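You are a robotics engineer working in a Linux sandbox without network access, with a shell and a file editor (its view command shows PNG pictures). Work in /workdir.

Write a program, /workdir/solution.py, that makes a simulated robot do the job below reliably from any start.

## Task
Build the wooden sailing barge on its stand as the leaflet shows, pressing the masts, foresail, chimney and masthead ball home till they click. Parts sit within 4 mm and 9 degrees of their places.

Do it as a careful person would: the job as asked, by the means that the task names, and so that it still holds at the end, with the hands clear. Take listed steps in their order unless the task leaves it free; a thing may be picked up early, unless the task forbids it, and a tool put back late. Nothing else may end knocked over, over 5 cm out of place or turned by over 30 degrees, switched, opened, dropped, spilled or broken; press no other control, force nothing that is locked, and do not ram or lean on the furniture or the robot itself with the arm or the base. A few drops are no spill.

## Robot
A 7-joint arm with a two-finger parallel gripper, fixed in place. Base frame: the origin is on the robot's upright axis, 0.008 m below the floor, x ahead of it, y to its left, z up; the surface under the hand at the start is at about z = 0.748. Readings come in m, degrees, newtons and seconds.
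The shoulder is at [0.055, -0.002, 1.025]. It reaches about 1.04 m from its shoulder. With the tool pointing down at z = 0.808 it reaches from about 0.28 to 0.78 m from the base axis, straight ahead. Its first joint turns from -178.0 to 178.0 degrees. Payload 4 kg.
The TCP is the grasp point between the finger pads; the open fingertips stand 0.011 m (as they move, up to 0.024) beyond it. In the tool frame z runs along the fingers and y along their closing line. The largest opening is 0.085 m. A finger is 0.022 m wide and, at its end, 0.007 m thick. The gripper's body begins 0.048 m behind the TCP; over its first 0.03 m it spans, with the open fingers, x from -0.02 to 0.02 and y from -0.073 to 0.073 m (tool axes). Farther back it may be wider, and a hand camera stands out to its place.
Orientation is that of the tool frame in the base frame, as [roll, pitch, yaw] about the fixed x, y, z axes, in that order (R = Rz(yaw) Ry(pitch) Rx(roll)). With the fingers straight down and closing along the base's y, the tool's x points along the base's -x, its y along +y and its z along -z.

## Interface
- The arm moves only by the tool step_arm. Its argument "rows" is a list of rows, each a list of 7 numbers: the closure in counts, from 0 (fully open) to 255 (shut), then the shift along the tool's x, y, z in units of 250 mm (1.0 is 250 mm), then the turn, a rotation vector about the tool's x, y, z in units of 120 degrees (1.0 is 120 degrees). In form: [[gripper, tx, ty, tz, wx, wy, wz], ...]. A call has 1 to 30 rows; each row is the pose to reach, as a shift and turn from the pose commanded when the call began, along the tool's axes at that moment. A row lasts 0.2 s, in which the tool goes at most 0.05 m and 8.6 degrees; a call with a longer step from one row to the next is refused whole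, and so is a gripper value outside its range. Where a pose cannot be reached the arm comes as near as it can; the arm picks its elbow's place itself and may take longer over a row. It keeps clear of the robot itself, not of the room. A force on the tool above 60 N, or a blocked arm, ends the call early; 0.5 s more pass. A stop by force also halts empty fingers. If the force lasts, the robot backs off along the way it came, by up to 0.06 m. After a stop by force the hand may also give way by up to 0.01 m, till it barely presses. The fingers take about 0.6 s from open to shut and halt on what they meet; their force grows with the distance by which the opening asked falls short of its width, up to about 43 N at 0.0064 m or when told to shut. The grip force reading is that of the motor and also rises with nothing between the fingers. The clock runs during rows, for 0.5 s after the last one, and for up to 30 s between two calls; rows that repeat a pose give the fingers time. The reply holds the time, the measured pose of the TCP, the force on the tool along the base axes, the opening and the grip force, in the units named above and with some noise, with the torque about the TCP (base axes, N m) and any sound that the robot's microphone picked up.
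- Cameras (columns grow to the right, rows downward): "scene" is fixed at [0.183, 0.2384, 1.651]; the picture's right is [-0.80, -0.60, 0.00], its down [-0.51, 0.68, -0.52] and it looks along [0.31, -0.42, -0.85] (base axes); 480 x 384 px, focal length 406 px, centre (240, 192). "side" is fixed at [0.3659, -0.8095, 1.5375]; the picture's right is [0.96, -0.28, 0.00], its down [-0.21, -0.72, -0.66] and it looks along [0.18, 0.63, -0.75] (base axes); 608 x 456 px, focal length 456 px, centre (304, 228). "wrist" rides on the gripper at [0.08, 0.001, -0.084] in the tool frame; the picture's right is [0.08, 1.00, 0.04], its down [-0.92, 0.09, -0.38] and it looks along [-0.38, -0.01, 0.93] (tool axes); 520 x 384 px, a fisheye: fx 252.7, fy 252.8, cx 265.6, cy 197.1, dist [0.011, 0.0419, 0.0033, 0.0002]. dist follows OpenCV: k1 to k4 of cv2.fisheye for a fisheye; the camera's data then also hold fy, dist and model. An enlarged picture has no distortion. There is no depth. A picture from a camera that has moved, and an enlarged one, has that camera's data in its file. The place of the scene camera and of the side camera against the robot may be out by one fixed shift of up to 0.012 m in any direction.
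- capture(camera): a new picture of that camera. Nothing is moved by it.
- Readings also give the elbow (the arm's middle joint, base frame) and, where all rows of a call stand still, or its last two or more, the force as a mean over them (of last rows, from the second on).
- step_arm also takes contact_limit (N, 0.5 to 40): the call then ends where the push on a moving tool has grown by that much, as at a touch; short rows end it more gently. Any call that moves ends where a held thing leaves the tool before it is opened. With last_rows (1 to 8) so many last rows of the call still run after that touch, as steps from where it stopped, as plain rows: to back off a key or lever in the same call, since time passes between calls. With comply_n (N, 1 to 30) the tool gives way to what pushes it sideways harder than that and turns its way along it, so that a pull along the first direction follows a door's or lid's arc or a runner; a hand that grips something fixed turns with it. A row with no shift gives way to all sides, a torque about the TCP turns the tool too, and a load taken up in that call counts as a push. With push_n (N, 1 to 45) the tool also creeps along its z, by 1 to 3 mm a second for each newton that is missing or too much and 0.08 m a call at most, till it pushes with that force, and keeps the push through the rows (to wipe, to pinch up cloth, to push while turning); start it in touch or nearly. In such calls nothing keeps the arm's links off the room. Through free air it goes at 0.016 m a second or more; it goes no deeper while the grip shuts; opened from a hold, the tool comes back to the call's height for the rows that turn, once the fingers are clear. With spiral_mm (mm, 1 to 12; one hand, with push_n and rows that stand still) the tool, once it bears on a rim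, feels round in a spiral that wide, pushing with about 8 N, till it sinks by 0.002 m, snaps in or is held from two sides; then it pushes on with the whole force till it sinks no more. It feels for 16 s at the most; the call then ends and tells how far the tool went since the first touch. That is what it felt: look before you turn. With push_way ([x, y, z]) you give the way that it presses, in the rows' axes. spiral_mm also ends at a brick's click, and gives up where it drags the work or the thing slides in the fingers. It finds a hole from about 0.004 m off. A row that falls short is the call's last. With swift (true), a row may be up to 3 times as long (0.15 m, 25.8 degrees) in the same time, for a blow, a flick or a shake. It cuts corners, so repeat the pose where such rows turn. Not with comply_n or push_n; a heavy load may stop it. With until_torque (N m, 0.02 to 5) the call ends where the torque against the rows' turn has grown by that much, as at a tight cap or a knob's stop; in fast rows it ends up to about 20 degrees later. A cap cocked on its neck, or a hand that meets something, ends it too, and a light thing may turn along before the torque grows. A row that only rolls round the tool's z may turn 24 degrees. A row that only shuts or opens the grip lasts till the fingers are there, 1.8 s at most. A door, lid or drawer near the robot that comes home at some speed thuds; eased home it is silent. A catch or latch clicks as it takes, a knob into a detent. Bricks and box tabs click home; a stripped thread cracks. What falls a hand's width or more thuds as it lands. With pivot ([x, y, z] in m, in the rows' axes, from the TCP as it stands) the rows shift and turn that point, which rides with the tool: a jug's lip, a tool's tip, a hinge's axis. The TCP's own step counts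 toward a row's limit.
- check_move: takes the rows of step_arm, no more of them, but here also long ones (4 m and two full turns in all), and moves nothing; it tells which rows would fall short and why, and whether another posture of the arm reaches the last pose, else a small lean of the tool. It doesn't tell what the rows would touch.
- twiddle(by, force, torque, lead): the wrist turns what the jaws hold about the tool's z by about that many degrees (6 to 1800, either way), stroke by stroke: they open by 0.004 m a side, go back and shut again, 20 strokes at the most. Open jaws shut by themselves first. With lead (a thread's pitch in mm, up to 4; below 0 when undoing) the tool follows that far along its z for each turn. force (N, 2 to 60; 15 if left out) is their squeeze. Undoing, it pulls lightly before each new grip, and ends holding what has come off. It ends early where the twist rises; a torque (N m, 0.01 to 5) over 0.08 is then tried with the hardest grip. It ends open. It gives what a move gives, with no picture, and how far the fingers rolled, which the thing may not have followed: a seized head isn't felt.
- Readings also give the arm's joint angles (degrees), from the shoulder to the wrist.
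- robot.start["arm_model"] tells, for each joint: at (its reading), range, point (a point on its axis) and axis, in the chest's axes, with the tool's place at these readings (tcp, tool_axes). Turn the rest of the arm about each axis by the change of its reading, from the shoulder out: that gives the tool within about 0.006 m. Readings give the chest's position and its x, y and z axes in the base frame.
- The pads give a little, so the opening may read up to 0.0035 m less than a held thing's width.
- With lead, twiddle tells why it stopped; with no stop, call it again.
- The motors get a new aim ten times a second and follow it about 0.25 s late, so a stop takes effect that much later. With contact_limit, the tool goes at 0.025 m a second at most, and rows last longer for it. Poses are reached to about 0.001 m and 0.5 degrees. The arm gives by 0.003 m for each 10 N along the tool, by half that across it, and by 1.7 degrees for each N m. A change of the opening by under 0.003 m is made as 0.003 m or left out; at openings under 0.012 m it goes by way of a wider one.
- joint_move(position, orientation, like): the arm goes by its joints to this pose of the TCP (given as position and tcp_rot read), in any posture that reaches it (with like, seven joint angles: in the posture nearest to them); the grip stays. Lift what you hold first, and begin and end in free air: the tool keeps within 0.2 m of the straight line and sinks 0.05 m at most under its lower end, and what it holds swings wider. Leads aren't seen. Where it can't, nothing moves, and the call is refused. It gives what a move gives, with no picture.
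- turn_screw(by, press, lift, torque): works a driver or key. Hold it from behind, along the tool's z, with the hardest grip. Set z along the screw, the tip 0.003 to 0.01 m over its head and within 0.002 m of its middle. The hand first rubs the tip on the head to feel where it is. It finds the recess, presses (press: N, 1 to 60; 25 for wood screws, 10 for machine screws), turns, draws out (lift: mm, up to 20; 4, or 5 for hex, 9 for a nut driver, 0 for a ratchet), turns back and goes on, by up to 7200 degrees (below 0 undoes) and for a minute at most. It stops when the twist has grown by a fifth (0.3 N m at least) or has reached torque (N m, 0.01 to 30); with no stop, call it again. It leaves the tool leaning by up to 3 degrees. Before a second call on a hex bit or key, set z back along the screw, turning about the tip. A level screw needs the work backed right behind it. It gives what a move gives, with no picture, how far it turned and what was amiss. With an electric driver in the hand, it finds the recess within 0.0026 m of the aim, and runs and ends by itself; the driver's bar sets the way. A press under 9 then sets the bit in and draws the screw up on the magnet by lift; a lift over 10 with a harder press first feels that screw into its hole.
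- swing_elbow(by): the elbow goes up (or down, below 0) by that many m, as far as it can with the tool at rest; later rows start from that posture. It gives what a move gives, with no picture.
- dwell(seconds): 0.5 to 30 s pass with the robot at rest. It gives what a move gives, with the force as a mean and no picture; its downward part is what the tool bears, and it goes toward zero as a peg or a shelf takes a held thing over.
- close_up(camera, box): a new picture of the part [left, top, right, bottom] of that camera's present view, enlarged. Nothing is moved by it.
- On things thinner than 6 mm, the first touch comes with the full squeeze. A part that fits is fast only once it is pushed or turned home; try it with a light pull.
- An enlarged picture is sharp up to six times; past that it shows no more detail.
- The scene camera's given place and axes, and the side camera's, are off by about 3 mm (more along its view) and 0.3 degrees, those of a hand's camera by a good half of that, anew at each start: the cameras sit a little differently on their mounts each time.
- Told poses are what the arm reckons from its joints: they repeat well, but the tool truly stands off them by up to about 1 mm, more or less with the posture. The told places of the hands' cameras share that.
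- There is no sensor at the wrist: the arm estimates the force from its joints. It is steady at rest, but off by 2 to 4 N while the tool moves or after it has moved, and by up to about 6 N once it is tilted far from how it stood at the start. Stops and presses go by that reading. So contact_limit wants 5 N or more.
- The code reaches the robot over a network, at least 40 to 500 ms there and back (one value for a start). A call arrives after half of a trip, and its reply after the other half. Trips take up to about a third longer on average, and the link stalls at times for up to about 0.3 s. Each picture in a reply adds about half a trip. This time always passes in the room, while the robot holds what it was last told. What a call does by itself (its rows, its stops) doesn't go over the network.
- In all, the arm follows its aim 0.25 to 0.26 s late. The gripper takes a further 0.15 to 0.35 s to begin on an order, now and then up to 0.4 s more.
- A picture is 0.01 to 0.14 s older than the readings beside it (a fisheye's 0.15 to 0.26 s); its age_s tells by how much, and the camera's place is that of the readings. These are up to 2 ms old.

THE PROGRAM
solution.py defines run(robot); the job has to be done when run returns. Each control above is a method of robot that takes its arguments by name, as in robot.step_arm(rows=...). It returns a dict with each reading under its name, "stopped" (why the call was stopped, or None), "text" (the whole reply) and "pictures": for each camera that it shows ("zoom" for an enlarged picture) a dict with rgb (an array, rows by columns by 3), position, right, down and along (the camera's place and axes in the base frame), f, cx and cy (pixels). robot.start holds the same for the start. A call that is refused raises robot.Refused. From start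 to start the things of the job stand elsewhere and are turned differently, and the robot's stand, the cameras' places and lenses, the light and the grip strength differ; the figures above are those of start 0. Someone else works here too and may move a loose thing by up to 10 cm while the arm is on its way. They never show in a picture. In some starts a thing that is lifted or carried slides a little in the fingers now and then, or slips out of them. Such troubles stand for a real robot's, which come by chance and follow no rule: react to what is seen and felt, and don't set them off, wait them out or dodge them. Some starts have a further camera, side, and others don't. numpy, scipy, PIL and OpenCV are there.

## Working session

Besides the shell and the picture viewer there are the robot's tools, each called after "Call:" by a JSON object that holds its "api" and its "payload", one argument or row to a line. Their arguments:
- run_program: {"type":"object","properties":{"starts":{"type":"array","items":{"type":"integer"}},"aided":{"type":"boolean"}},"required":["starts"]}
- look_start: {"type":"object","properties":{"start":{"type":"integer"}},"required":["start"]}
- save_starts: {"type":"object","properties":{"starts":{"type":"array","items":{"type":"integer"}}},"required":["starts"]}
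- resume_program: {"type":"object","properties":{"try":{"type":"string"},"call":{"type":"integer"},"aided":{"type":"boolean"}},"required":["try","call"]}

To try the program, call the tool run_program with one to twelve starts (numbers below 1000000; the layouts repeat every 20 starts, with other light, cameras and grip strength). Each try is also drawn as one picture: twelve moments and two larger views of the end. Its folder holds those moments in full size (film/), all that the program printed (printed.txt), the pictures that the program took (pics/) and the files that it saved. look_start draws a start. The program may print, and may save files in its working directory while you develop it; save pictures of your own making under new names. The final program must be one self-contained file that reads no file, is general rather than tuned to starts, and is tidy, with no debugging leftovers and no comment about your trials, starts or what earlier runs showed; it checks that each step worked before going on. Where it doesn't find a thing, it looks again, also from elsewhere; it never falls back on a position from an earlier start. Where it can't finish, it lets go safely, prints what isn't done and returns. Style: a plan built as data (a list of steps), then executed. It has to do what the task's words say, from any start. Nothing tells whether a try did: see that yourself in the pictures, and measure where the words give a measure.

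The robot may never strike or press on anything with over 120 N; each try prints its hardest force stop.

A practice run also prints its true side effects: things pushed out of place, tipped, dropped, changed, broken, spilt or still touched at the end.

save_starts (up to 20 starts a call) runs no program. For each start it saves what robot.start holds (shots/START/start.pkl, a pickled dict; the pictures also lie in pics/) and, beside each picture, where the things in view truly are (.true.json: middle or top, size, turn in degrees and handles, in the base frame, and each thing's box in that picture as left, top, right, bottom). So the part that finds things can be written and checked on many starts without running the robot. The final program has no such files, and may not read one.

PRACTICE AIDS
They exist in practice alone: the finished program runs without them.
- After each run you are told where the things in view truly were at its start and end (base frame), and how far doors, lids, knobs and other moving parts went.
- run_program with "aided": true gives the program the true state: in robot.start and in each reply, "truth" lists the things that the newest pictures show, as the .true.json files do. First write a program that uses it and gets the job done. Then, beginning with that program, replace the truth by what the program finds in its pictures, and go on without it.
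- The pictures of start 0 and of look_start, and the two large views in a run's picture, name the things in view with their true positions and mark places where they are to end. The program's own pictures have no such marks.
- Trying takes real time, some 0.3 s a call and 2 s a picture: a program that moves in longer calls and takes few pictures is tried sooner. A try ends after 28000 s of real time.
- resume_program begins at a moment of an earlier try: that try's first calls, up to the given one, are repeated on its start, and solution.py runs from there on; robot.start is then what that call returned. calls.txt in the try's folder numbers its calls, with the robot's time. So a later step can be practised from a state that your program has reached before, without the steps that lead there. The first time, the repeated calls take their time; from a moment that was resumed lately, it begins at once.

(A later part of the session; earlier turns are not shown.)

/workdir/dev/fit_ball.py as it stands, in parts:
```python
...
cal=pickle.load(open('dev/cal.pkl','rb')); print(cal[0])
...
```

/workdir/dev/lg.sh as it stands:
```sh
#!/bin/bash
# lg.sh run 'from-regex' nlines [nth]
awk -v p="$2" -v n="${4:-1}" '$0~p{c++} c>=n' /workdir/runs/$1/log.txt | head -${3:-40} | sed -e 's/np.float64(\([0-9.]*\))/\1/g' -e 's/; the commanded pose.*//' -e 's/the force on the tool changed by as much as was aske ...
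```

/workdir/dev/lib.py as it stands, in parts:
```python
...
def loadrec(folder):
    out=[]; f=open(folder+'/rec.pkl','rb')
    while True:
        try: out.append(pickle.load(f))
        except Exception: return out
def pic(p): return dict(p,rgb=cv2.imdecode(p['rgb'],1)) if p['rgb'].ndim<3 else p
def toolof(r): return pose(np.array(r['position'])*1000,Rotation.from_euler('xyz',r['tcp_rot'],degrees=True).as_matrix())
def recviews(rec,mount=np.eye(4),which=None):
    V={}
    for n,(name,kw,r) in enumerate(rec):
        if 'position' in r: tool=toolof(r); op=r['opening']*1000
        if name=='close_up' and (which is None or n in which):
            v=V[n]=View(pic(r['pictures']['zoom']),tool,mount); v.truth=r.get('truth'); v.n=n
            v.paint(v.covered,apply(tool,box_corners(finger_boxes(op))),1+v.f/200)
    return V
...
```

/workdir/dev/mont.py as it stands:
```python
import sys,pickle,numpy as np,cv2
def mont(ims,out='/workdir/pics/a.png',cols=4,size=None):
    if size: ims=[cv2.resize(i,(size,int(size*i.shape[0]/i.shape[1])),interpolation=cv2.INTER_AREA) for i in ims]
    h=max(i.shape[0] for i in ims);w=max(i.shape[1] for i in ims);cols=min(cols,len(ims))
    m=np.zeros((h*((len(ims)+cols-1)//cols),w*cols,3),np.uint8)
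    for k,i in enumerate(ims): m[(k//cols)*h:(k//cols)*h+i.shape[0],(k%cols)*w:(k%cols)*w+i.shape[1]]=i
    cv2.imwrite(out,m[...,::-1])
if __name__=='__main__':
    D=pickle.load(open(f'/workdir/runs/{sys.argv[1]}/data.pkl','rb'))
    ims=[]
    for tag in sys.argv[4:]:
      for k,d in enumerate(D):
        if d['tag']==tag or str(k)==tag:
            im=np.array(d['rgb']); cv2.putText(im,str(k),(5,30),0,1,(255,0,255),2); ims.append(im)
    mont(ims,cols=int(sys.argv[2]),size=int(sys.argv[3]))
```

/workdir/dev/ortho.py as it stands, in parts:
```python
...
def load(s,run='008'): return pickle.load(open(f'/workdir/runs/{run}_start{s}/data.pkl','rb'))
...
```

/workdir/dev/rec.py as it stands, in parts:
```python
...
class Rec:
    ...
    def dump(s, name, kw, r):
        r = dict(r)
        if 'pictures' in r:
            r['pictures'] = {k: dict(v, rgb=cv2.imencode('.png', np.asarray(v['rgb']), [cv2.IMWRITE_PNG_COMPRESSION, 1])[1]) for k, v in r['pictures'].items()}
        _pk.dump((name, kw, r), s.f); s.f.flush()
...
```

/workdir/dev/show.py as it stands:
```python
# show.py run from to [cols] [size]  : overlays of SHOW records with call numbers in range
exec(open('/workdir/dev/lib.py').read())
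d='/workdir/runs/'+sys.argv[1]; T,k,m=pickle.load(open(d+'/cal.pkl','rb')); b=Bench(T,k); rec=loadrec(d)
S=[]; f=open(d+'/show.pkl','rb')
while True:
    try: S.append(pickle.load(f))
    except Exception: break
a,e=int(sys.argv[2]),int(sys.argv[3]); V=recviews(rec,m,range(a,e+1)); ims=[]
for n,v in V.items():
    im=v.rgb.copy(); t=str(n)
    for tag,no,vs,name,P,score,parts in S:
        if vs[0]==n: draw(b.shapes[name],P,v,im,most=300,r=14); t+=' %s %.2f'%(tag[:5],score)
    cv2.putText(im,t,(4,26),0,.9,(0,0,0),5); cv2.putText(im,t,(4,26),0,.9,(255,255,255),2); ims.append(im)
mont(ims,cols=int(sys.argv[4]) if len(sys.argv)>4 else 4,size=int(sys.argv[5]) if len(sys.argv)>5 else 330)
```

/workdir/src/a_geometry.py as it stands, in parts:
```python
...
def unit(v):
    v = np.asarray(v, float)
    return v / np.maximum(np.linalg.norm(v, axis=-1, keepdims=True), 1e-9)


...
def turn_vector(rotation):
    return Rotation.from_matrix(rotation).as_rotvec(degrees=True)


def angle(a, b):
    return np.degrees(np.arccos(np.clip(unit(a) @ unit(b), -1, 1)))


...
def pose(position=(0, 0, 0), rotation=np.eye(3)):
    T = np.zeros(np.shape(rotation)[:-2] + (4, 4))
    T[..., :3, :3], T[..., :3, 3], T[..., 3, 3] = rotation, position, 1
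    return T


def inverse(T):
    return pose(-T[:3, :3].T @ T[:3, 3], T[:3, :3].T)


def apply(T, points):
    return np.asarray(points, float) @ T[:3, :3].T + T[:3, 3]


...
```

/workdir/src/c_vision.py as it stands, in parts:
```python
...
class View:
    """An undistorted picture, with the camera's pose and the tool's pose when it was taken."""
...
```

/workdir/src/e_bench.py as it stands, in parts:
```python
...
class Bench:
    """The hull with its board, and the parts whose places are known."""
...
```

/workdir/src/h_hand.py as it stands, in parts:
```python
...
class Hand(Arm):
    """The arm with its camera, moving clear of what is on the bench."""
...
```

View /workdir/pics/a.png

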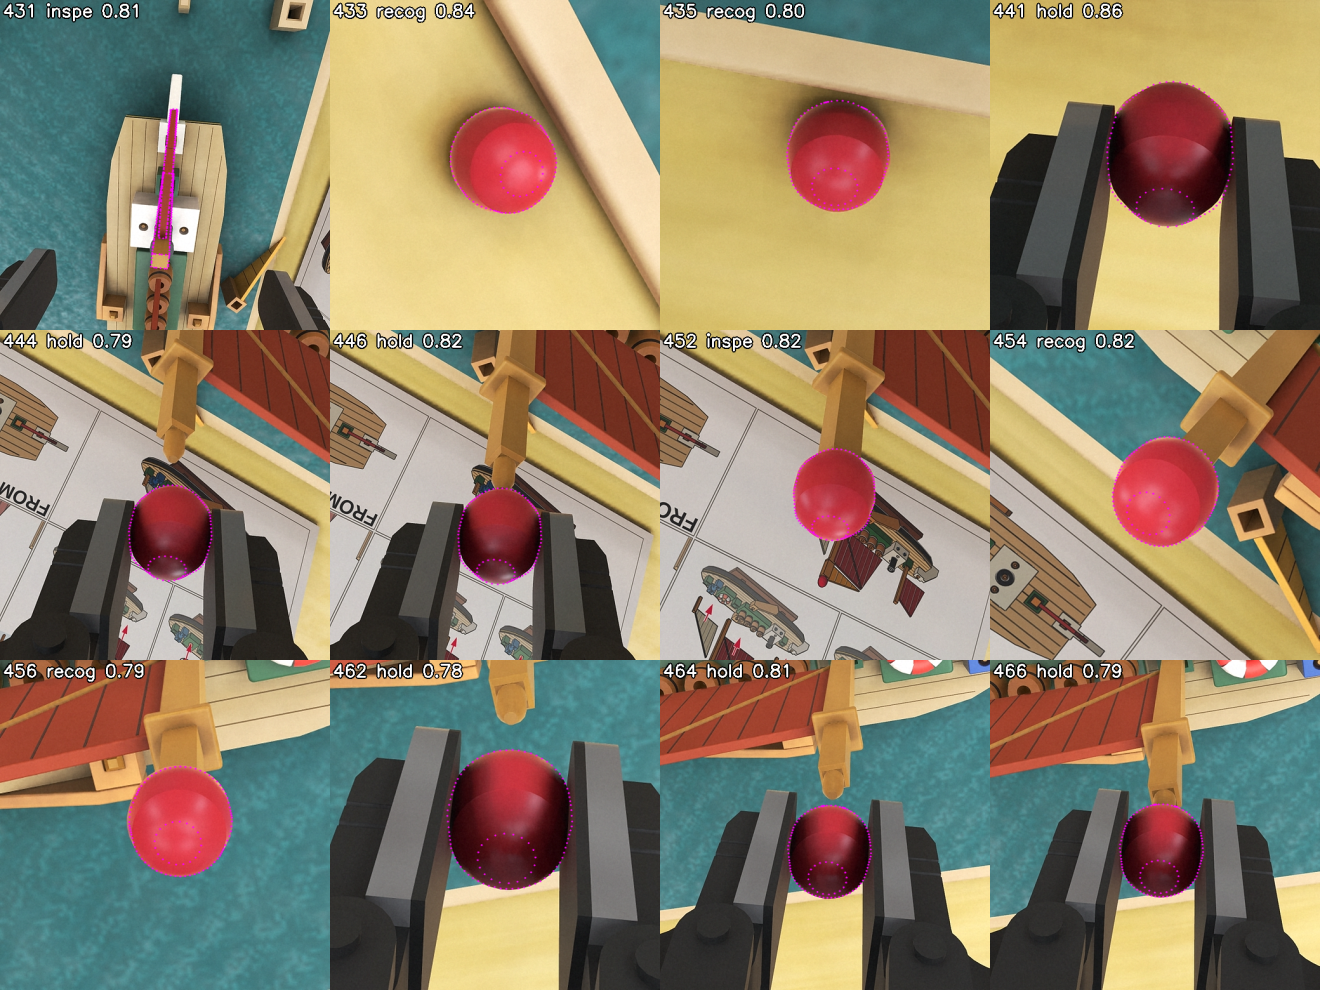

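```bash
cd /workdir && for s in 0 1; do echo == $s; dev/lg.sh 011_start$s 'STEP masthead' 400 | grep -E 'heard|^insert|cl40|^inspect|TROUBLE|push_n|^take' | cut -c1-200; done; python3 - <<'E'
exec(open('/workdir/dev/lib.py').read())
rec=loadrec('runs/011_start0')
print(rec[369][2]['text']); print(rec[369][2].keys()); print(rec[426][2]['text'])
E
```

```text
== 0
take masthead ball cost 0.68 final True width 17.95 opening 29.95 polar [-44.53 567. 777.36 -6.04 4.58 53. ] put [-21.09 660.54 996.84 5.95 -4.53 -127.87] axis [-0. -1. -0.] tip [-4.42 0. 5.03]
insert masthead ball short 3.64
 #448 sa 14 cl40 t 968.60 [675.9 -237.9 997.7] F [-3.3,-0.4,20.5] op 18.0 j [-27,46,-3,48,-8,78,-122]
inspect masthead ball 0.82 [0.11 0.02 3.07] [-0.17 -3.07 0.06]
TROUBLE masthead ball it did not stay on its seat
take masthead ball cost 0.09 final True width 17.95 opening 29.95 polar [-21.13 657.62 996.61 -1.12 -6.95 6.11] put [-21.09 657.61 993.35 -2.89 -6.84 -22.86] axis [-0. -1. -0.] tip [0.85 0. 1.53]
insert masthead ball short 3.55
 #468 sa 14 cl40 t 1004.20 [675.2 -238.3 994.6] F [-1.1,0.8,22.2] op 17.6 j [-28,50,-20,42,16,85,1]
inspect masthead ball 0.82 [0.3 -0.06 3.72] [0.87 4.29 0.62]
TROUBLE masthead ball it did not stay on its seat
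take masthead ball cost 0.07 final True width 17.95 opening 29.95 polar [-21.12 658.13 996.77 -2.15 -6.88 -19.81] put [-21.09 657.61 993.35 -2.89 -6.84 -22.86] axis [-0. -1. -0.] tip [0.85 0. 1.53]
insert masthead ball short 3.90
 #489 sa 14 cl40 t 1039.50 [674.5 -237.8 995.5] F [0.8,0.3,21.7] op 17.6 j [-27,50,-19,40,14,87,2]
inspect masthead ball 0.82 [0.32 -0.09 3.84] [1.19 4.22 0.29]
TROUBLE masthead ball it did not stay on its seat
take masthead ball cost 0.12 final True width 17.95 opening 29.95 polar [-21.13 658.62 996.28 -1.06 -4.81 -20.86] put [-21.09 657.61 993.35 -2.89 -6.84 -22.86] axis [-0. -1. -0.] tip [0.85 0. 1.53]
insert masthead ball short 3.12
 #509 sa 13 cl40 t 1072.90 [675. -237.7 996.4] F [-0.7,-1.2,22.4] op 18.4 j [-26,51,-15,38,12,87,-12]
inspect masthead ball 0.85 [0.29 0.03 4.14] [-0.29 4.8 -0.51]
TROUBLE masthead ball it did not stay on its seat
take masthead ball cost 0.08 final True width 17.95 opening 29.95 polar [-21.06 658.13 996.43 -2.96 -6.17 -23.51] put [-21.09 657.61 993.35 -2.89 -6.84 -22.86] axis [-0. -1. -0.] tip [0.85 0. 1.53]
insert masthead ball short 3.80
 #530 sa 14 cl40 t 1107.20 [674.9 -237.7 996.6] F [-1.3,0.7,21.8] op 18.0 j [-23,51,-8,36,7,89,-10]
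inspect masthead ball 0.83 [0.3 0.02 3.67] [0.12 4.63 0.22]
TROUBLE masthead ball it did not stay on its seat
take masthead ball cost 0.11 final True width 17.95 opening 29.95 polar [-21.13 657.77 996.49 -1.29 -7.46 -8.23] put [-21.09 657.61 993.35 -2.89 -6.84 -22.86] axis [-0. -1. -0.] tip [0.85 0. 1.53]
insert masthead ball short 17.94
 #553 sa 6 {'push_n': 12,'spiral_mm': 3} t 1160.50 [680.1 -247.1 943.4] F [1.9,0.0,-0.5] op 17.6 j [17,43,37,92,35,24,-82] mF[1.87,-0.96,6.15] the tool went since the first touch: [0.0084,-0.0153,-0.0
 #554 sa 21 cl40 t 1165.60 [668.5 -229.2 962.8] F [1.4,-4.0,-3.3] op 17.6 j [16,38,34,92,33,28,-79]
inspect masthead ball 0.09 [-0.02 -0.01 1.97] [1.32 -1.83 0.3 ]
TROUBLE masthead ball it did not stay on its seat
TROUBLE masthead ball it is no longer where it was
TROUBLE masthead ball the camera cannot get there
== 1
take masthead ball cost 0.82 final True width 18.36 opening 30.36 polar [2.07 581.83 779.31 -1.44 -7.4 -10.91] put [-12.68 686.71 995.61 -0.65 -7.48 -5.33] axis [-0. -1. -0.] tip [0.46 0. 4.69]
TROUBLE masthead ball there is no clear way for the arm
take masthead ball cost 0.75 final True width 18.36 opening 30.36 polar [1.64 540.95 779.67 -1.35 -7.32 -10.7 ] put [-12.68 686.71 995.61 -0.65 -7.48 -5.33] axis [-0. -1. -0.] tip [0.46 0. 4.69]
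insert masthead ball short 2.56
 #546 sa 13 cl40 t 1022.70 [731.6 -150. 998.1] F [-3.4,-0.7,20.3] op 18.7 j [-8,55,20,30,-16,91,0]
inspect masthead ball 0.80 [0.14 -0.01 3.92] [-0.01 4.09 -0.53]
TROUBLE masthead ball it did not stay on its seat
take masthead ball cost 0.19 final True width 18.36 opening 30.36 polar [-12.41 686.17 994.89 -8.37 -13.31 -38.27] put [-12.48 685.63 992.18 -8.67 -12.22 -35.54] axis [-0. -1. -0.] tip [1.68 0. 1.88]
insert masthead ball short 3.24
 #567 sa 13 cl40 t 1052.40 [729. -145.4 993. ] F [-7.6,3.0,25.6] op 18.3 j [10,44,34,60,-11,62,-32]
 #568 sa 2 t 1054.80 [728.5 -145.4 992.3] F [0.7,0.3,-0.6] op 30.4 j [10,44,34,60,-11,62,-32] mF[0.59,0.17,-0.32] heard: snap
inspect masthead ball 0.84 [0.01 -0.08 3.24] [-0.02 -0.99 -0.73]
TROUBLE masthead ball it did not stay on its seat
take masthead ball cost 0.19 final True width 18.36 opening 30.36 polar [-12.84 686.76 993.95 8.33 -11.58 38.57] put [-12.48 685.63 992.18 -8.67 -12.22 -35.54] axis [0. 1. 0.] tip [-1.68 0. 1.88]
insert masthead ball short 28.76
 #590 sa 6 {'push_n': 12,'spiral_mm': 3} t 1101.40 [731.1 -137.6 1015. ] F [-6.2,1.1,-3.1] op 18.3 j [26,57,53,53,4,70,-74] mF[-4.91,0.06,-4.69] the tool went since the first touch: [0.0015,-0.0008,0.
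insert masthead ball short 27.36
 #600 sa 6 {'push_n': 12,'spiral_mm': 3} t 1127.10 [731.4 -138.8 1014.4] F [-3.0,-1.4,-6.7] op 18.3 j [24,56,50,49,3,73,-72] mF[-4.33,0.1,-5.42] the tool went since the first touch: [-0.001,-0.0015,-0
insert masthead ball short 25.05
 #610 sa 6 {'push_n': 12,'spiral_mm': 3} t 1152.60 [729.9 -139. 1013.2] F [-2.9,0.3,-5.5] op 18.3 j [23,56,49,48,4,74,-72] mF[-4.27,-0.76,-5.53] the tool went since the first touch: [-0.0006,-0.0006,-
TROUBLE masthead ball it does not go onto its seat
t: 796.4
position: [0.6733, -0.0831, 0.8529]
tcp_rot: [-178.0, -64.6, -91.2]
force: [-4.9, 2.7, 23.1]
torque: [-0.69, 0.42, -0.21]
opening: 0.016
gripper_force: 43.2
joint angles: [25.1, 69.2, 17.5, 59.7, 45.9, 79.4, -126.0]
elbow: [0.4191, 0.1622, 1.1729]
joints allow a turn about the tool's z of: [100.0, -310.0]
chest position: [-0.0006, 0.0001, 1.0247]
chest axes: [[1.0, 0.0, 0.0007], [0.0, 1.0, -0.0002], [-0.0007, 0.0002, 1.0]]
heard: snap
dict_keys(['stopped', 'text', 't', 'position', 'tcp_rot', 'force', 'torque', 'opening', 'gripper_force', 'joint angles', 'elbow', "joints allow a turn about the tool's z of", 'chest position', 'chest axes', 'heard', 'truth', 'pictures'])
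t: 919.7
position: [0.672, -0.0668, 0.9032]
tcp_rot: [180.0, 2.0, 91.1]
force: [0.7, -1.0, 2.9]
mean force: [0.12, -1.1, 7.4]
torque: [0.02, 0.27, -0.06]
opening: 0.0076
gripper_force: 42.9
joint angles: [-23.4, 55.9, -46.9, 57.6, 39.9, 80.3, 75.3]
elbow: [0.3752, -0.144, 1.264]
joints allow a turn about the tool's z of: [290.0, -110.0]
the tool went since the first touch: [-0.0006, 0.0038, -0.0158]
chest position: [0.0, -0.0, 1.0249]
chest axes: [[1.0, 0.0, 0.0], [0.0, 1.0, 0.0], [0.0, 0.0, 1.0]]
stopped in row 6: it sank and bears again, or is held from two sides; the commanded pose is now the measured one
```

```bash
cd /workdir && dev/lg.sh 011_start3 'STEP port' 400 | grep -v -E 'close_up|^host' | grep -v -E '^ #.* sa [0-9]+ t .*(mF|\]$)' | cut -c1-215 | head -75
```

```text
STEP port leeboard
recognise port leeboard 1 score 0.85 moved [-0.2 0.99 0. ] axis 0.0 up [-0.37 0. 0.93] others [] vs truth [-0.47 -0.16 -0.51]
recognise port leeboard 2 score 0.75 moved [0.17 -0.44 -1.02] axis 0.2 up [-0.37 0. 0.93] others [0.46] vs truth [-0.3 -0.6 -1.53]
take port leeboard cost 2.53 final True width 24.36 opening 36.36 polar [-38.92 626.03 775.97 -0.64 14.31 3.62] put [-1.48 703.73 832.45 -7.59 -0.33 -87.68] axis [-0. -1. -0.] tip [0.07 3.75 6.8 ]
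 #90 sa 2 cl8 t 195.60 [547.7 -393.5 775.9] F [0.2,-1.0,-0.7] op 36.4 j [-41,72,-8,33,8,90,1]
hold port leeboard [0.81] slid [-0.36 -0.35 -0.25] turned [0.78 -0.19 0.05]
TROUBLE port leeboard there is no clear way for the arm
 #95 sa 12 cl5 t 206.20 [466.5 -290.9 776. ] F [0.3,0.2,-0.2] op 24.8 j [-38,53,-14,80,21,62,17] stopped in row 12: touch
recognise port leeboard 1 score 0.82 moved [0.34 -1.06 0.43] axis 0.3 up [-0.37 0. 0.93] others [0.42] vs truth [0.53 -0.09 -0.48]
recognise port leeboard 2 score 0.76 moved [-0.13 -0.2 0.08] axis 0.2 up [-0.37 0. 0.93] others [] vs truth [0.39 -0.29 -0.41]
take port leeboard cost 2.13 final True width 24.36 opening 36.36 polar [-35.6 501.83 774.85 -12.62 17.59 35.95] put [-1.73 703.86 831.16 -0.1 -0.03 -87.43] axis [-0. -1. -0.] tip [0. 3.75 5.3 ]
 #105 sa 2 cl8 t 223.70 [468.5 -292.2 775.8] F [-0.7,-0.4,-0.4] op 36.0 j [-35,57,-12,72,20,73,18]
hold port leeboard [0.84,0.81,0.81,0.74,0.73,0.8] slid [0.88 0.21 0.64] turned [1.18 -0.63 1.04]
hold port leeboard [0.65,0.7,0.7,0.71,0.7,0.66] slid [-1.77 0.55 3.34] turned [-0.03 18.9 0.21]
line_up [1.6 -2.26 11.8 ] 18.83
 #111 sa 3 cl8 t 234.70 [762.9 -28.7 856.4] F [-0.4,-0.7,-0.8] op 24.4 j [-10,79,-5,3,-13,103,-82]
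hold port leeboard [0.55,0.48,0.72,0.72,0.84,0.64] slid [2.17 -0.41 -1.73] turned [-0.87 -17.39 -0.97]
line_up [-1.92 1.81 -0.74] 17.51
 #113 sa 3 cl8 t 236.60 [764.5 -21.5 859.1] F [-0.4,0.3,-1.1] op 24.4 j [-1,69,7,21,-6,90,-86]
hold port leeboard [0.89] slid [-0.24 -0.77 -0.16] turned [-0.44 -1.28 -0.59]
line_up [-0.14 0.21 0.63] 1.43
 #115 sa 1 cl8 t 237.70 [764.5 -21.5 859. ] F [-1.2,-0.4,-0.6] op 24.4 j [0,68,7,25,-6,87,-86]
 #116 sa 10 cl6 t 239.60 [764. -21.1 847.6] F [-0.6,0.2,-0.5] op 24.4 j [0,68,7,26,-6,86,-86] stopped in row 7: touch
insert port leeboard short 14.01
 #117 sa 6 {'push_n': 12,'spiral_mm': 3} t 257.90 [762.6 -23.4 832.3] F [-0.3,3.5,8.9] op 24.4 j [0,68,8,29,-6,83,-87] mF[-1.67,-0.53,6.51] the tool went since the first touch: [-0.0016,-0.002,0.0]
spiral short -1.29
inspect port leeboard 0.81 [0.13 0.08 -4.04] [-1.14 -0.98 -0.26]
TROUBLE port leeboard it did not stay on its seat
recognise port leeboard 1 score 0.82 moved [0.88 -3.48 0.71] axis 2.1 up [0.03 0.02 1. ] others [] vs truth [1.05 -1.37 -3.09]
recognise port leeboard 2 score 0.74 moved [0.06 -0.09 0.06] axis 1.0 up [0.04 0.01 1. ] others [] vs truth [1.11 -1.47 -3.03]
take port leeboard cost 3.45 final True width 24.36 opening 30.36 polar [-1.91 704.48 831.5 -2.47 -0.91 92.99] put [-1.73 703.86 834.16 -0.1 -0.03 92.57] axis [0. 1. 0.] tip [-0. 3.75 8.3 ]
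 #128 sa 2 cl8 t 280.30 [764. -23.7 831.1] F [-0.8,-1.2,-0.3] op 30.8 j [-6,69,-23,30,24,82,85]
hold port leeboard [0.83] slid [-0.38 0.2 -0.29] turned [0.88 0.81 0.19]
hold port leeboard [0.93] slid [0.29 -0.08 0.19] turned [0.38 -1.07 0.48]
line_up [0.02 2.07 11.85] 1.54
 #134 sa 1 cl8 t 286.20 [763.6 -22.9 858.9] F [-1.4,-0.8,-0.9] op 24.4 j [-8,68,-28,29,25,85,86]
hold port leeboard [0.92] slid [-0.25 0.02 -0.19] turned [0.25 -0.79 0.07]
line_up [0.33 0.2 0.53] 0.78
 #136 sa 10 cl6 t 289.10 [763.5 -24.8 831.6] F [-0.4,-2.3,0.2] op 24.4 j [-9,69,-28,32,25,81,86]
insert port leeboard short -1.85
inspect port leeboard 0.68 [0.03 -0.03 4.14] [-0.09 -0.36 0.65]
TROUBLE port leeboard it did not stay on its seat
recognise port leeboard 1 score 0.85 moved [-1.15 -2.6 -2.23] axis 4.2 up [0.06 -0.05 1. ] others [] vs truth [-1.38 -0.27 2.52]
recognise port leeboard 2 score 0.75 moved [1.7 -0.4 -2.73] axis 2.2 up [0.06 -0.01 1. ] others [] vs truth [0.33 -0.68 -0.21]
take port leeboard cost 2.14 final True width 16.82 opening 28.82 polar [-1.83 694.78 831.54 -3.25 -7.03 3. ] put [-1.77 694.14 830.75 0.24 -7.52 2.61] axis [1. 0. 0.] tip [0. -2.77 4.79]
 #147 sa 2 cl8 t 306.40 [754.8 -22.2 830.6] F [-1.0,0.0,-1.6] op 28.4 j [-2,59,-4,50,8,64,-2]
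hold port leeboard [0.81] slid [0.52 0.28 0.37] turned [-0.43 -0.23 -0.18]
hold port leeboard [0.86] slid [0.16 0.15 0.12] turned [-0.12 0.1 -0.06]
line_up [-0.15 -0.42 10.79] 0.33
 #153 sa 1 cl8 t 313.00 [753.5 -20.8 854.3] F [-0.3,-0.5,-0.5] op 17.2 j [-5,57,-6,50,5,65,0]
hold port leeboard [0.82] slid [0.04 -0.47 0.05] turned [0.14 0.27 -0.17]
line_up [-0.38 1.14 -0.83] 0.64
 #155 sa 1 cl8 t 314.10 [754.3 -22.2 854.2] F [-1.2,-0.4,0.0] op 17.2 j [-5,58,-6,49,5,66,0]
 #156 sa 9 cl6 t 316.60 [754.1 -23.4 831.8] F [-1.4,-3.1,3.8] op 17.2 j [-5,59,-6,51,5,63,0]
insert port leeboard short 1.54
inspect port leeboard 0.70 [0.2 -0.03 0.16] [0.89 3.48 -0.57]
STEP starboard leeboard
recognise starboard leeboard 1 score 0.77 moved [-0.02 0.72 0.04] axis 0.1 up [0.31 -0.95 -0. ] others [0.44] vs truth [0.39 -0.09 0.31]
recognise starboard leeboard 2 score 0.72 moved [-0.12 0.19 0.08] axis 0.2 up [0.31 -0.95 0. ] others [] vs truth [0.27 0.1 0.39]
take starboard leeboard cost 9.80 final False width 20.61 opening 32.61 polar [35.6 553.08 780.54 -3.42 -5.54 39.42] put [36.35 449.06 778.29 21.36 25.41 48.53] axis [0.35 -0. -0.94] tip [-22.01 -8.7 -0.24]
 #167 sa 2 cl8 t 340.30 [509.9 322.2 780.1] F [-0.4,0.4,-0.5] op 32.4 j [25,49,-21,89,30,42,14]
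hold starboard leeboard [0.79] slid [0.17 0.11 0.12] turned [-0.48 0.72 0.37]
 #172 sa 12 cl5 t 350.90 [420.4 266.4 778.2] F [-0.1,-1.4,-1.0] op 21.6 j [9,64,-36,73,12,78,45] stopped in row 12: touch
recognise starboard leeboard 1 score 0.75 moved [-0.24 -1.24 -0.16] axis 0.2 up [-0. -0.81 0.58] others [] vs truth [-0.12 -0.77 -0.39]
recognise starboard leeboard 2 score 0.65 moved [0.11 0.14 0.08] axis 0.2 up [-0. -0.81 0.58] others [] vs truth [-0.02 -0.63 -0.31]
take starboard leeboard cost 4.56 final True width 16.82 opening 28.82 polar [42.36 446.65 770.59 -44.57 -14.34 107.89] put [-2.06 624.35 834.74 0.28 -7.52 2.9 ] axis [1. 0. 0.] tip [0. 2.9 8.81]
 #182 sa 2 cl8 t 372.60 [390. 301.4 770.7] F [-2.6,0.0,0.2] op 29.1 j [60,55,-18,108,72,66,17]
hold starboard leeboard [0.85] slid [0.34 0.39 0.22] turned [0.02 -0.7 0.46]
TROUBLE starboard leeboard there is no room to grasp it
Traceback (most recent call last):
 File "solution.py",line 1557,in carry_out
 if self.attempt(step):
 ~~~~~~~~~~~~^^^^^^
 File "solution.py",line 1528,in attempt
 move,final = plan_move(hand,part,seat,Grasps(inverse(hand.hold)[None],np.array([self.width]),np.zeros(1)))
```

```bash
cd /workdir && python3 dev/show.py 011_start3 107 160
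```

```text
(no output)
```

View /workdir/pics/a.png

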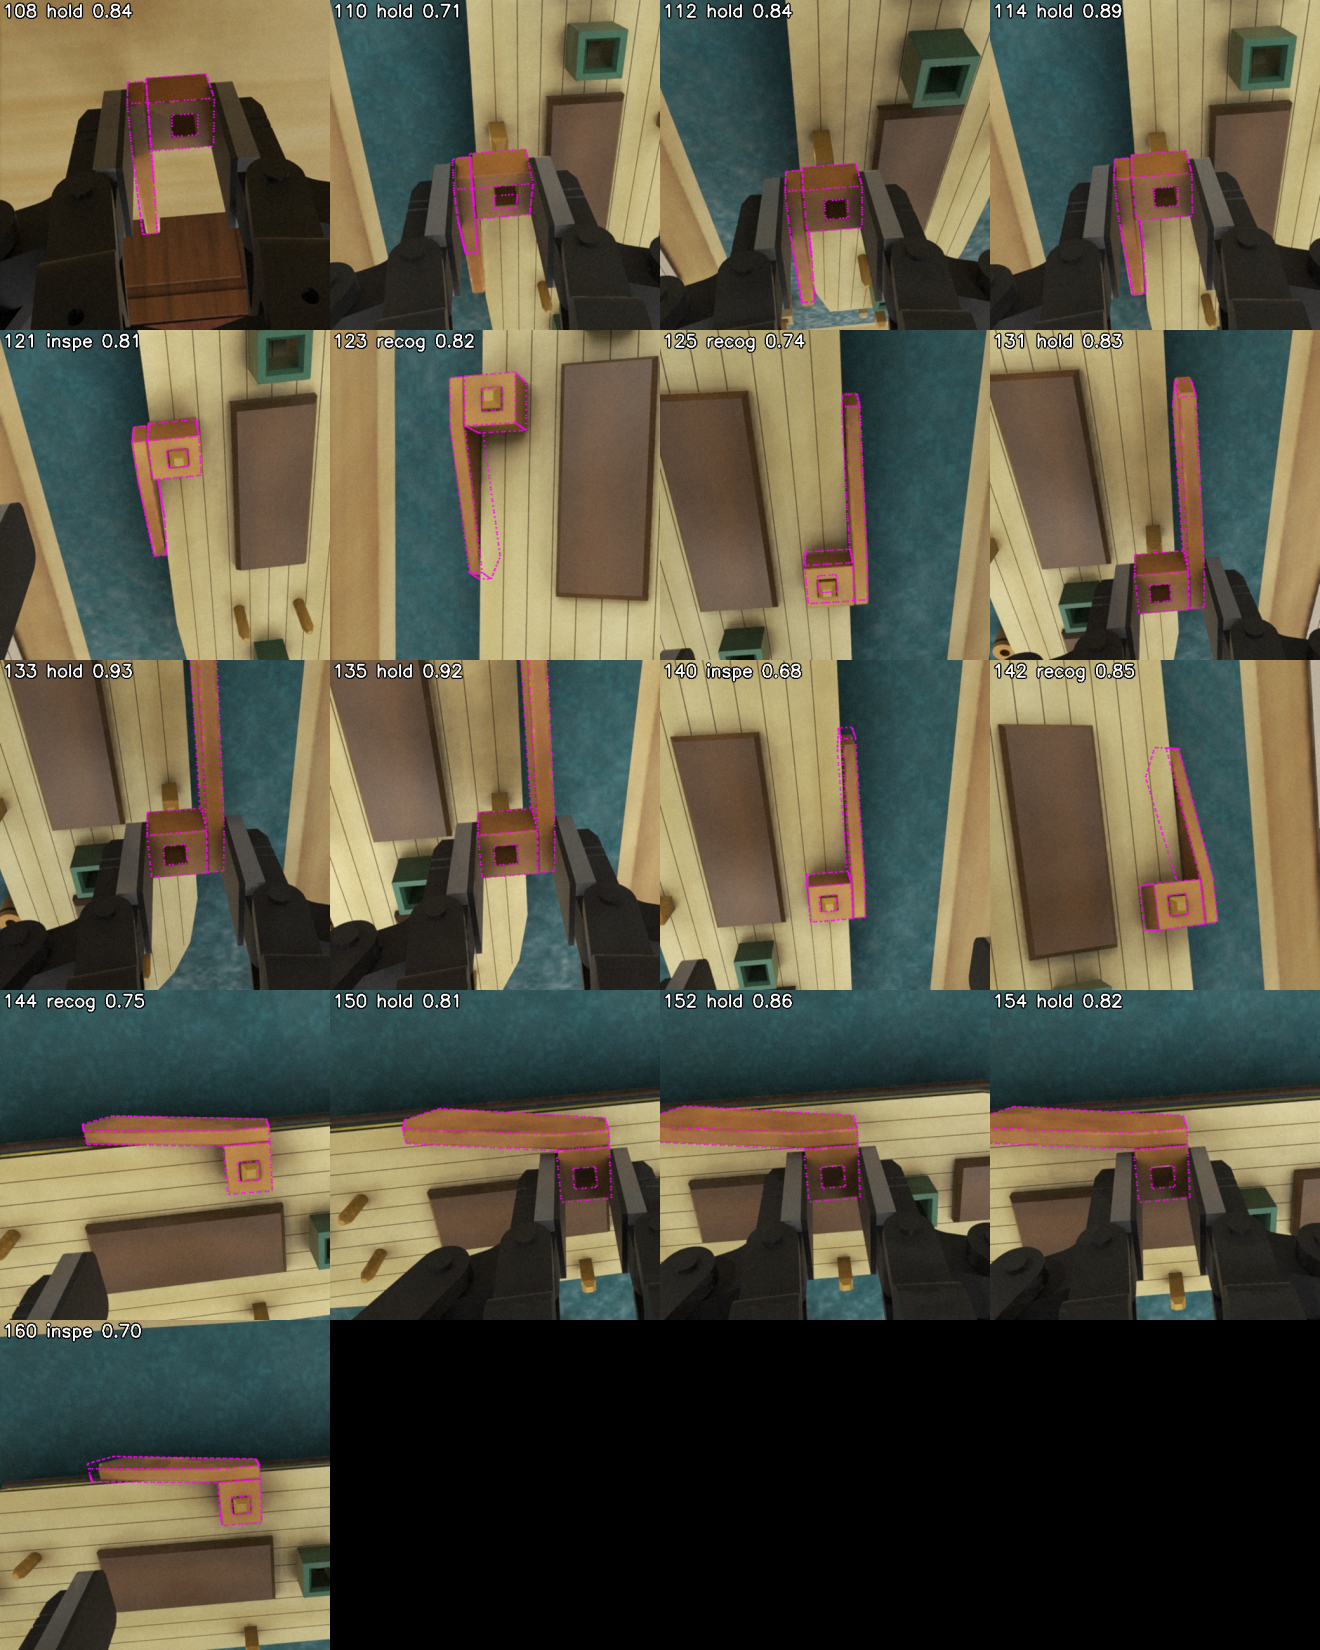

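```bash
cd /workdir && grep '^host' runs/011_start3/log.txt | cut -c1-60; python3 - <<'E'
exec(open('/workdir/dev/lib.py').read())
for s in (3,1):
  rec=loadrec('runs/011_start%d'%s); st=rec[0][2]
  c0=inverse(toolof(st))@View(pic(st['pictures']['wrist']),toolof(st)).told
  print({k:v for k,v in rec[108][2].items() if k not in('pictures','truth')} if s==3 else '')
  V=recviews(rec,which=range(100,135))
  for n,v in V.items():
    d=inverse(v.tool)@v.told@inverse(c0); p=rec[n][2]['pictures']['zoom']
    print(n,d[:3,3],turn_vector(d[:3,:3]),p.get('age_s'))
print({k:v for k,v in p.items() if k!='rgb'})
E
cat dev/leaf.py | head -12
```

```text
host hull 0.69 [-0.39 -0.29 -0.01] [-0.   -0.    0.08]
host hull 0.78 [-0.17  0.25 -0.  ] [ 0.01  0.   -0.02]
host hull 0.62 [ 1.01 -0.22 -0.  ] [ 0.   -0.    0.03]
host hull 0.59 [-0.69 -0.27 -0.  ] [-0.    0.    0.13]
host hull 0.73 [ 0.35 -1.59  0.  ] [-0.    0.    0.12]
host hull 0.77 [ 0.28 -2.02  0.  ] [-0.    0.    0.16]
host hull 0.38 [ 0.29 -0.95 -0.  ] [-0.    0.    0.09]
host hull 0.50 [ 0.48  0.54 -0.  ] [ 0.01 -0.    0.14]
host hull 0.59 [ 0.7  -0.31 -0.  ] [ 0.01 -0.01  0.13]
host hull 0.55 [ 0.79 -0.78 -0.  ] [0.   0.   0.08]
{'stopped': None, 'text': '2.78 times; it has an f, cx and cy of its own', '2.78 times; it has an f, cx and cy of its own': ''}
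100 [0.35 0.1  0.19] [-0.07 -0.03 -0.04] 0.253
102 [-0.56 -0.31  0.59] [-0.1   0.05 -0.07] 0.254
108 [ 0.34 -0.04  0.29] [-0.16  0.05 -0.  ] 0.236
110 [-0.19  1.19  4.36] [-0.52  0.23 -0.03] 0.234
112 [0.65 0.22 0.12] [-0.11  0.14  0.02] 0.257
114 [ 0.12 -0.47  0.33] [ 0.12 -0.15 -0.01] 0.229
121 [ 0.22 -0.13  0.25] [-0.13  0.08  0.03] 0.236
123 [-0.18 -0.11  0.2 ] [-0.08  0.1  -0.02] 0.232
125 [-0.13  0.36 -0.07] [-0.07 -0.04  0.06] 0.246
131 [-0.25 -0.17  0.01] [-0.14 -0.06 -0.05] 0.242
133 [ 0.1  -0.2   0.12] [-0.07 -0.06 -0.03] 0.231

105 [-0.05 -0.02  0.44] [-0.08  0.15 -0.03] 0.204
107 [0.11 0.31 0.62] [-0.1   0.04  0.02] 0.192
109 [-0.2   0.63  0.09] [ 0.07  0.1  -0.03] 0.184
115 [-0.36 -0.43  0.23] [ 0.06  0.07 -0.08] 0.185
117 [-0.25 -0.11  0.08] [-0.01  0.12 -0.02] 0.203
119 [-0.47 -0.19  0.33] [ 0.04  0.09 -0.01] 0.181
124 [-0.12 -0.31  0.63] [-0.03  0.13 -0.01] 0.191
126 [-0.48  0.07  0.65] [-0.04  0.15 -0.06] 0.184
128 [ 0.16 -0.04  0.24] [ 0.04  0.13 -0.03] 0.2
134 [ 0.01 -0.17  0.49] [-0.05  0.13 -0.06] 0.198
{'position': array([ 0.58, -0.03,  0.92]), 'right': array([-0.97,  0.25, -0.02]), 'down': array([0.21, 0.88, 0.42]), 'along': array([ 0.12,  0.4 , -0.91]), 'f': 695.9, 'cx': 309.1, 'cy': 225.3, 'age_s': 0.198}
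exec(open('/workdir/dev/pm.py').read())
from ortho import ortho
def hullpose(s):
    tr={}
    for c in ('scene','side'):
        for t in json.load(open(f'/workdir/shots/{s}/pics/000_{c}.true.json'))['things']: tr[t['name']]=t
    a,b=np.array(tr['main mast']['centre'])*1000,np.array(tr['small mast']['centre'])*1000
    k=tr['main mast']['size'][2]/.172
    x=unit((a-b)*[1,1,0]); R=np.c_[x,np.cross(Z,x),Z]
    return pose(a-R@np.array([249.8,76.7,34.6])*k,R),k
if __name__=='__main__':
  ims=[]
```

```bash
cd /workdir
cat > dev/mk_layouts.py <<'E'
exec(open('/workdir/dev/lib.py').read())
L={}
for s in range(40):
    tr={}
    for f in glob.glob(f'/workdir/shots/{s}/pics/000_*.true.json'):
        for t in json.load(open(f))['things']: tr[(t['name'],tuple(t['centre']))]=t
    by={t['name']:t for t in tr.values()}
    a,b=np.array(by['main mast']['centre'])*1000,np.array(by['small mast']['centre'])*1000
    k=by['main mast']['size'][2]/.172
    x=unit((a-b)*[1,1,0]); R=np.c_[x,np.cross(Z,x),Z]; T=pose(a-R@np.array([249.8,76.7,34.6])*k,R)
    st=pickle.load(open(f'/workdir/shots/{s}/start.pkl','rb')); h=Hand(type('R',(),dict(start=st)))
    sh=apply(inverse(T),h.shoulder); L[s]=(T,k,list(tr.values()))
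    ts=by.get('topsail')
    if s<20: print(s,'%.2f'%k,'shoulder in hull',sh.round(),'topsail',apply(inverse(T),np.array(ts['centre'])*1000).round(), 'behind:',[t['name'] for t in tr.values() if apply(inverse(T),np.array(t['centre'])*1000)[1]>-20 and 'mast' not in t['name']])
    else: print(s,sh.round(),end=';')
print(ts)
pickle.dump(L,open('/workdir/dev/layouts.pkl','wb'))
E
python3 dev/mk_layouts.py
```

```text
0 1.00 shoulder in hull [-203. -611.  217.] topsail [-12. 102. -36.] behind: ['topsail']
1 1.02 shoulder in hull [ -75. -678.  222.] topsail [-230.  -19.  -37.] behind: ['topsail']
2 0.99 shoulder in hull [ -15. -574.  229.] topsail [-43. 104. -36.] behind: ['topsail']
3 0.99 shoulder in hull [ -20. -661.  222.] topsail [-223.  -73.  -37.] behind: []
4 1.01 shoulder in hull [ -51. -611.  225.] topsail [-287.    9.  -36.] behind: ['topsail']
5 0.99 shoulder in hull [-160. -644.  227.] topsail [-223.    3.  -36.] behind: ['topsail']
6 1.01 shoulder in hull [-135. -620.  223.] topsail [-230.    4.  -36.] behind: ['topsail']
7 1.01 shoulder in hull [  60. -621.  218.] topsail [-263.  -15.  -37.] behind: ['topsail']
8 1.03 shoulder in hull [ -90. -686.  233.] topsail [-254.   -1.  -37.] behind: ['topsail']
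9 1.05 shoulder in hull [ -58. -656.  222.] topsail [-277.   -6.  -38.] behind: ['topsail']
10 0.97 shoulder in hull [-109. -635.  227.] topsail [-196.   56.  -34.] behind: ['topsail']
11 1.00 shoulder in hull [-165. -679.  218.] topsail [-194.   -1.  -36.] behind: ['topsail']
12 1.01 shoulder in hull [ -16. -611.  218.] topsail [-216.  -17.  -36.] behind: ['topsail']
13 0.99 shoulder in hull [ 103. -679.  230.] topsail [-260.    6.  -36.] behind: ['topsail']
14 1.03 shoulder in hull [ -59. -686.  221.] topsail [-266.  -27.  -37.] behind: []
15 0.99 shoulder in hull [ -25. -597.  222.] topsail [-216.   40.  -37.] behind: ['topsail']
16 0.98 shoulder in hull [ -82. -601.  238.] topsail [-230.  -22.  -35.] behind: []
17 0.97 shoulder in hull [ -78. -645.  218.] topsail [-255.  -34.  -35.] behind: []
18 1.05 shoulder in hull [ -13. -642.  214.] topsail [-271.  -12.  -38.] behind: ['topsail']
19 0.98 shoulder in hull [ -96. -639.  237.] topsail [-129.  111.  -36.] behind: ['topsail']
20 [-203. -610.  217.];21 [ -75. -678.  222.];22 [ -14. -574.  229.];23 [ -20. -661.  222.];24 [ -51. -612.  225.];25 [-159. -644.  227.];26 [-135. -620.  223.];27 [  60. -621.  218.];28 [ -90. -686.  233.];29 [ -58. -656.  222.];30 [-108. -635.  227.];31 [-165. -679.  218.];32 [ -16. -611.  218.];33 [ 104. -679.  230.];34 [ -60. -686.  221.];35 [ -25. -597.  222.];36 [ -82. -601.  237.];37 [ -78. -645.  218.];38 [ -13. -642.  214.];39 [ -96. -639.  236.];{'name': 'topsail', 'centre': [0.802, 0.113, 0.752], 'size': [0.087, 0.015, 0.033], 'yaw': -144.0, 'tilt': 6, 'foot_top_z': [0.732, 0.773], 'box': [99, 180, 135, 194]}
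```

```bash
cd /workdir && python3 - <<'E'
exec(open('/workdir/dev/lib.py').read())
# ball silhouettes from several views, to refine its profile
d='runs/011_start0'; T,k,m=pickle.load(open(d+'/cal.pkl','rb')); b=Bench(T,k); rec=loadrec(d)
S=[]; f=open(d+'/show.pkl','rb')
while True:
    try: S.append(pickle.load(f))
    except Exception: break
st=rec[0][2]; c0=inverse(toolof(st))@View(pic(st['pictures']['wrist']),toolof(st)).told
S=[s for s in S if s[3]=='masthead ball' and s[5]>0.7]
V=recviews(rec,m,{s[2][0] for s in S})
ims=[]
for s in S[:12]:
    v=V[s[2][0]]; print(s[0],s[2],round(angle(s[4][:3,2],v.eye-s[4][:3,3])),end='; ')
print(open('dev/fit_ball.py').read())
E
sed -n 1,200p dev/pm.py | grep -n 'def ' 
```

```text
recognise [433] 23; recognise [435, 433] 33; hold [441] 45; hold [444] 46; hold [446] 46; inspect [452] 45; recognise [454] 28; recognise [456, 454] 22; hold [462] 32; hold [464] 32; hold [466] 32; inspect [472] 22; exec(open('/workdir/dev/pm.py').read())
cal=pickle.load(open('dev/cal.pkl','rb')); print(cal[0])
D=load(0,'009')
def ball(d0=11.5,d1=16.5,z1=4,d2=17.6,z2=9,d3=15,z3=14.5,d4=8,z4=18):
    return [stack('red',*[(circle(d),z) for d,z in ((d0,0),(d1,z1),(d2,z2),(d3,z3),(d4,z4))])]
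mv=cal[0]['mv'] if isinstance(cal[0],dict) else cal[0][2]
vs=[mkview(D[k],mv) for k in (7,8,9)]
T=pose(D[8]['pt']-[0,0,9])
T=fit_pose(Shape(ball()),T,vs,trust((5,5,.3),.01))
I=dict(T=T,views=vs,scale=1.0,bloom=0,mv=mv,tilt=0.01)
p=joint_fit(ball,[I],[1.5,1,1,.7,.5,.5,.3,.3]); print(I['T'][:3,3],[v.sh for v in vs])
ims=[draw(I['shape'],I['T'],v) for v in vs]
ims.append(cv2.resize(D[13]['rgb'][250:420,260:430],(520,520),interpolation=cv2.INTER_CUBIC))
ims.append(cv2.resize(D[0]['rgb'][0:420,100:520],(520,520),interpolation=cv2.INTER_CUBIC))
mont(ims,cols=3)

7:def hull(x0=-167,w0=35,x1=-134,w1=44,x2=-97,w2=48,x3=80,x4=113,w4=42,x5=138,w5=31,x6=158,w6=16,sx=-156,sq=6.5,sqt=3.6,sh=19,stp=2.5,ax=-124,so=16,si=11,soh=19,cx=-89,cy=15,pd=5.5,pt=2.6,ch=20,ptp=4,l0=-58,l1=26,lw=17,lh=7,lc=1.5,lz=3,bx=12,by=38,mx=47,mo=18,mi=13,mh=19,s0=68,s1=98,wx=119,wy=15,wh=18,fx=144):
15:def rudder(a=-11.5,b=8.5,w=8.5,h=15,hole=7.2,f0=-12,f1=-18.5,f2=-41,z0=-29,z1=-13,z2=15,t=3.2):
17:def lee(s,a=8.7,w=8.5,w1=10.7,h=15,hole=7.2,y0=11,y1=16,zt=15,x1=-9,x2=-63,z2=-3,x3=-66.5,z3=-15,x4=-58,z4=-27,z5=0.5):
19:def cabin(a=19,b=25,h=20,hole=6.6,cy=15,pd=5.5,pt=2.6,ph=31,ptp=4,wd=8,wx=9.5,wz=11):
21:def longh(a=45.5,b=21,h=14,pd=5.5,pt=2.6,ph=28.5,ptp=4,pitch=22):
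23:def shorth(a=19,b=21,h=14,pd=12,pt=5.5,ph=28,ptp=7):
25:def windlass(a=8.5,y0=8,y1=22,h=19,hole=6.6,cy=15,dd=13,dz=11):
27:def barrel(d0=16,d1=18.2,d2=19,h=23,hole=6.6):
29:def chimney(d0=13.6,d1=16,z=22,h=26,hole=6.4):
31:def buoy(R=12,r=5.2,rz=5.2):
33:def topsail(a=15,h=33,hole=9.2,z1=31,x2=-82,z2=7,z0=1,t=1.6):
35:def mainm(a=10,z1=124,c=15,z2=127,b=8,z3=161,bt=6,bz=2,pd=5.5,pt=2.6,ptp=4,s0=45,s1=122,x2=-84,s2=129,x3=-106.5,s3=43,t=1.6):
37:def smallm(a=7.7,h=100,s0=37,s1=87,x2=-44,x3=-57,s3=35,t=1.6):
39:def fore(a=7.7,s0=33,s1=42,x2=-80,s2=120,x3=-74,s3=35,t=1.6):
41:def defaults(f):
46:def draw(shape,T,v,im=None,col=(255,0,255),most=900):
51:def joint_fit(f,insts,reaches,free_cal=False,psig=1.5):
89:def setm(v,mv):
91:def mkview(d,mv=np.zeros(6)):
93:def board(x0=-335,x1=328,y0=-196,y1=124,ins=10,z=-49.5,zt=-58.3,hx=302,hy=76.6,fy=-9.6,sx=-239.5,ho=17,mo=19,hh=21,hi=11,mi=13,tx=-239.5,ty=0,tw=7.7,th=32,rx=-260,ry=-96,rw=13,rh=31,ax=-239.5,ay=-158,bx=297,lh=29,pw=6.7,ph=14):
```

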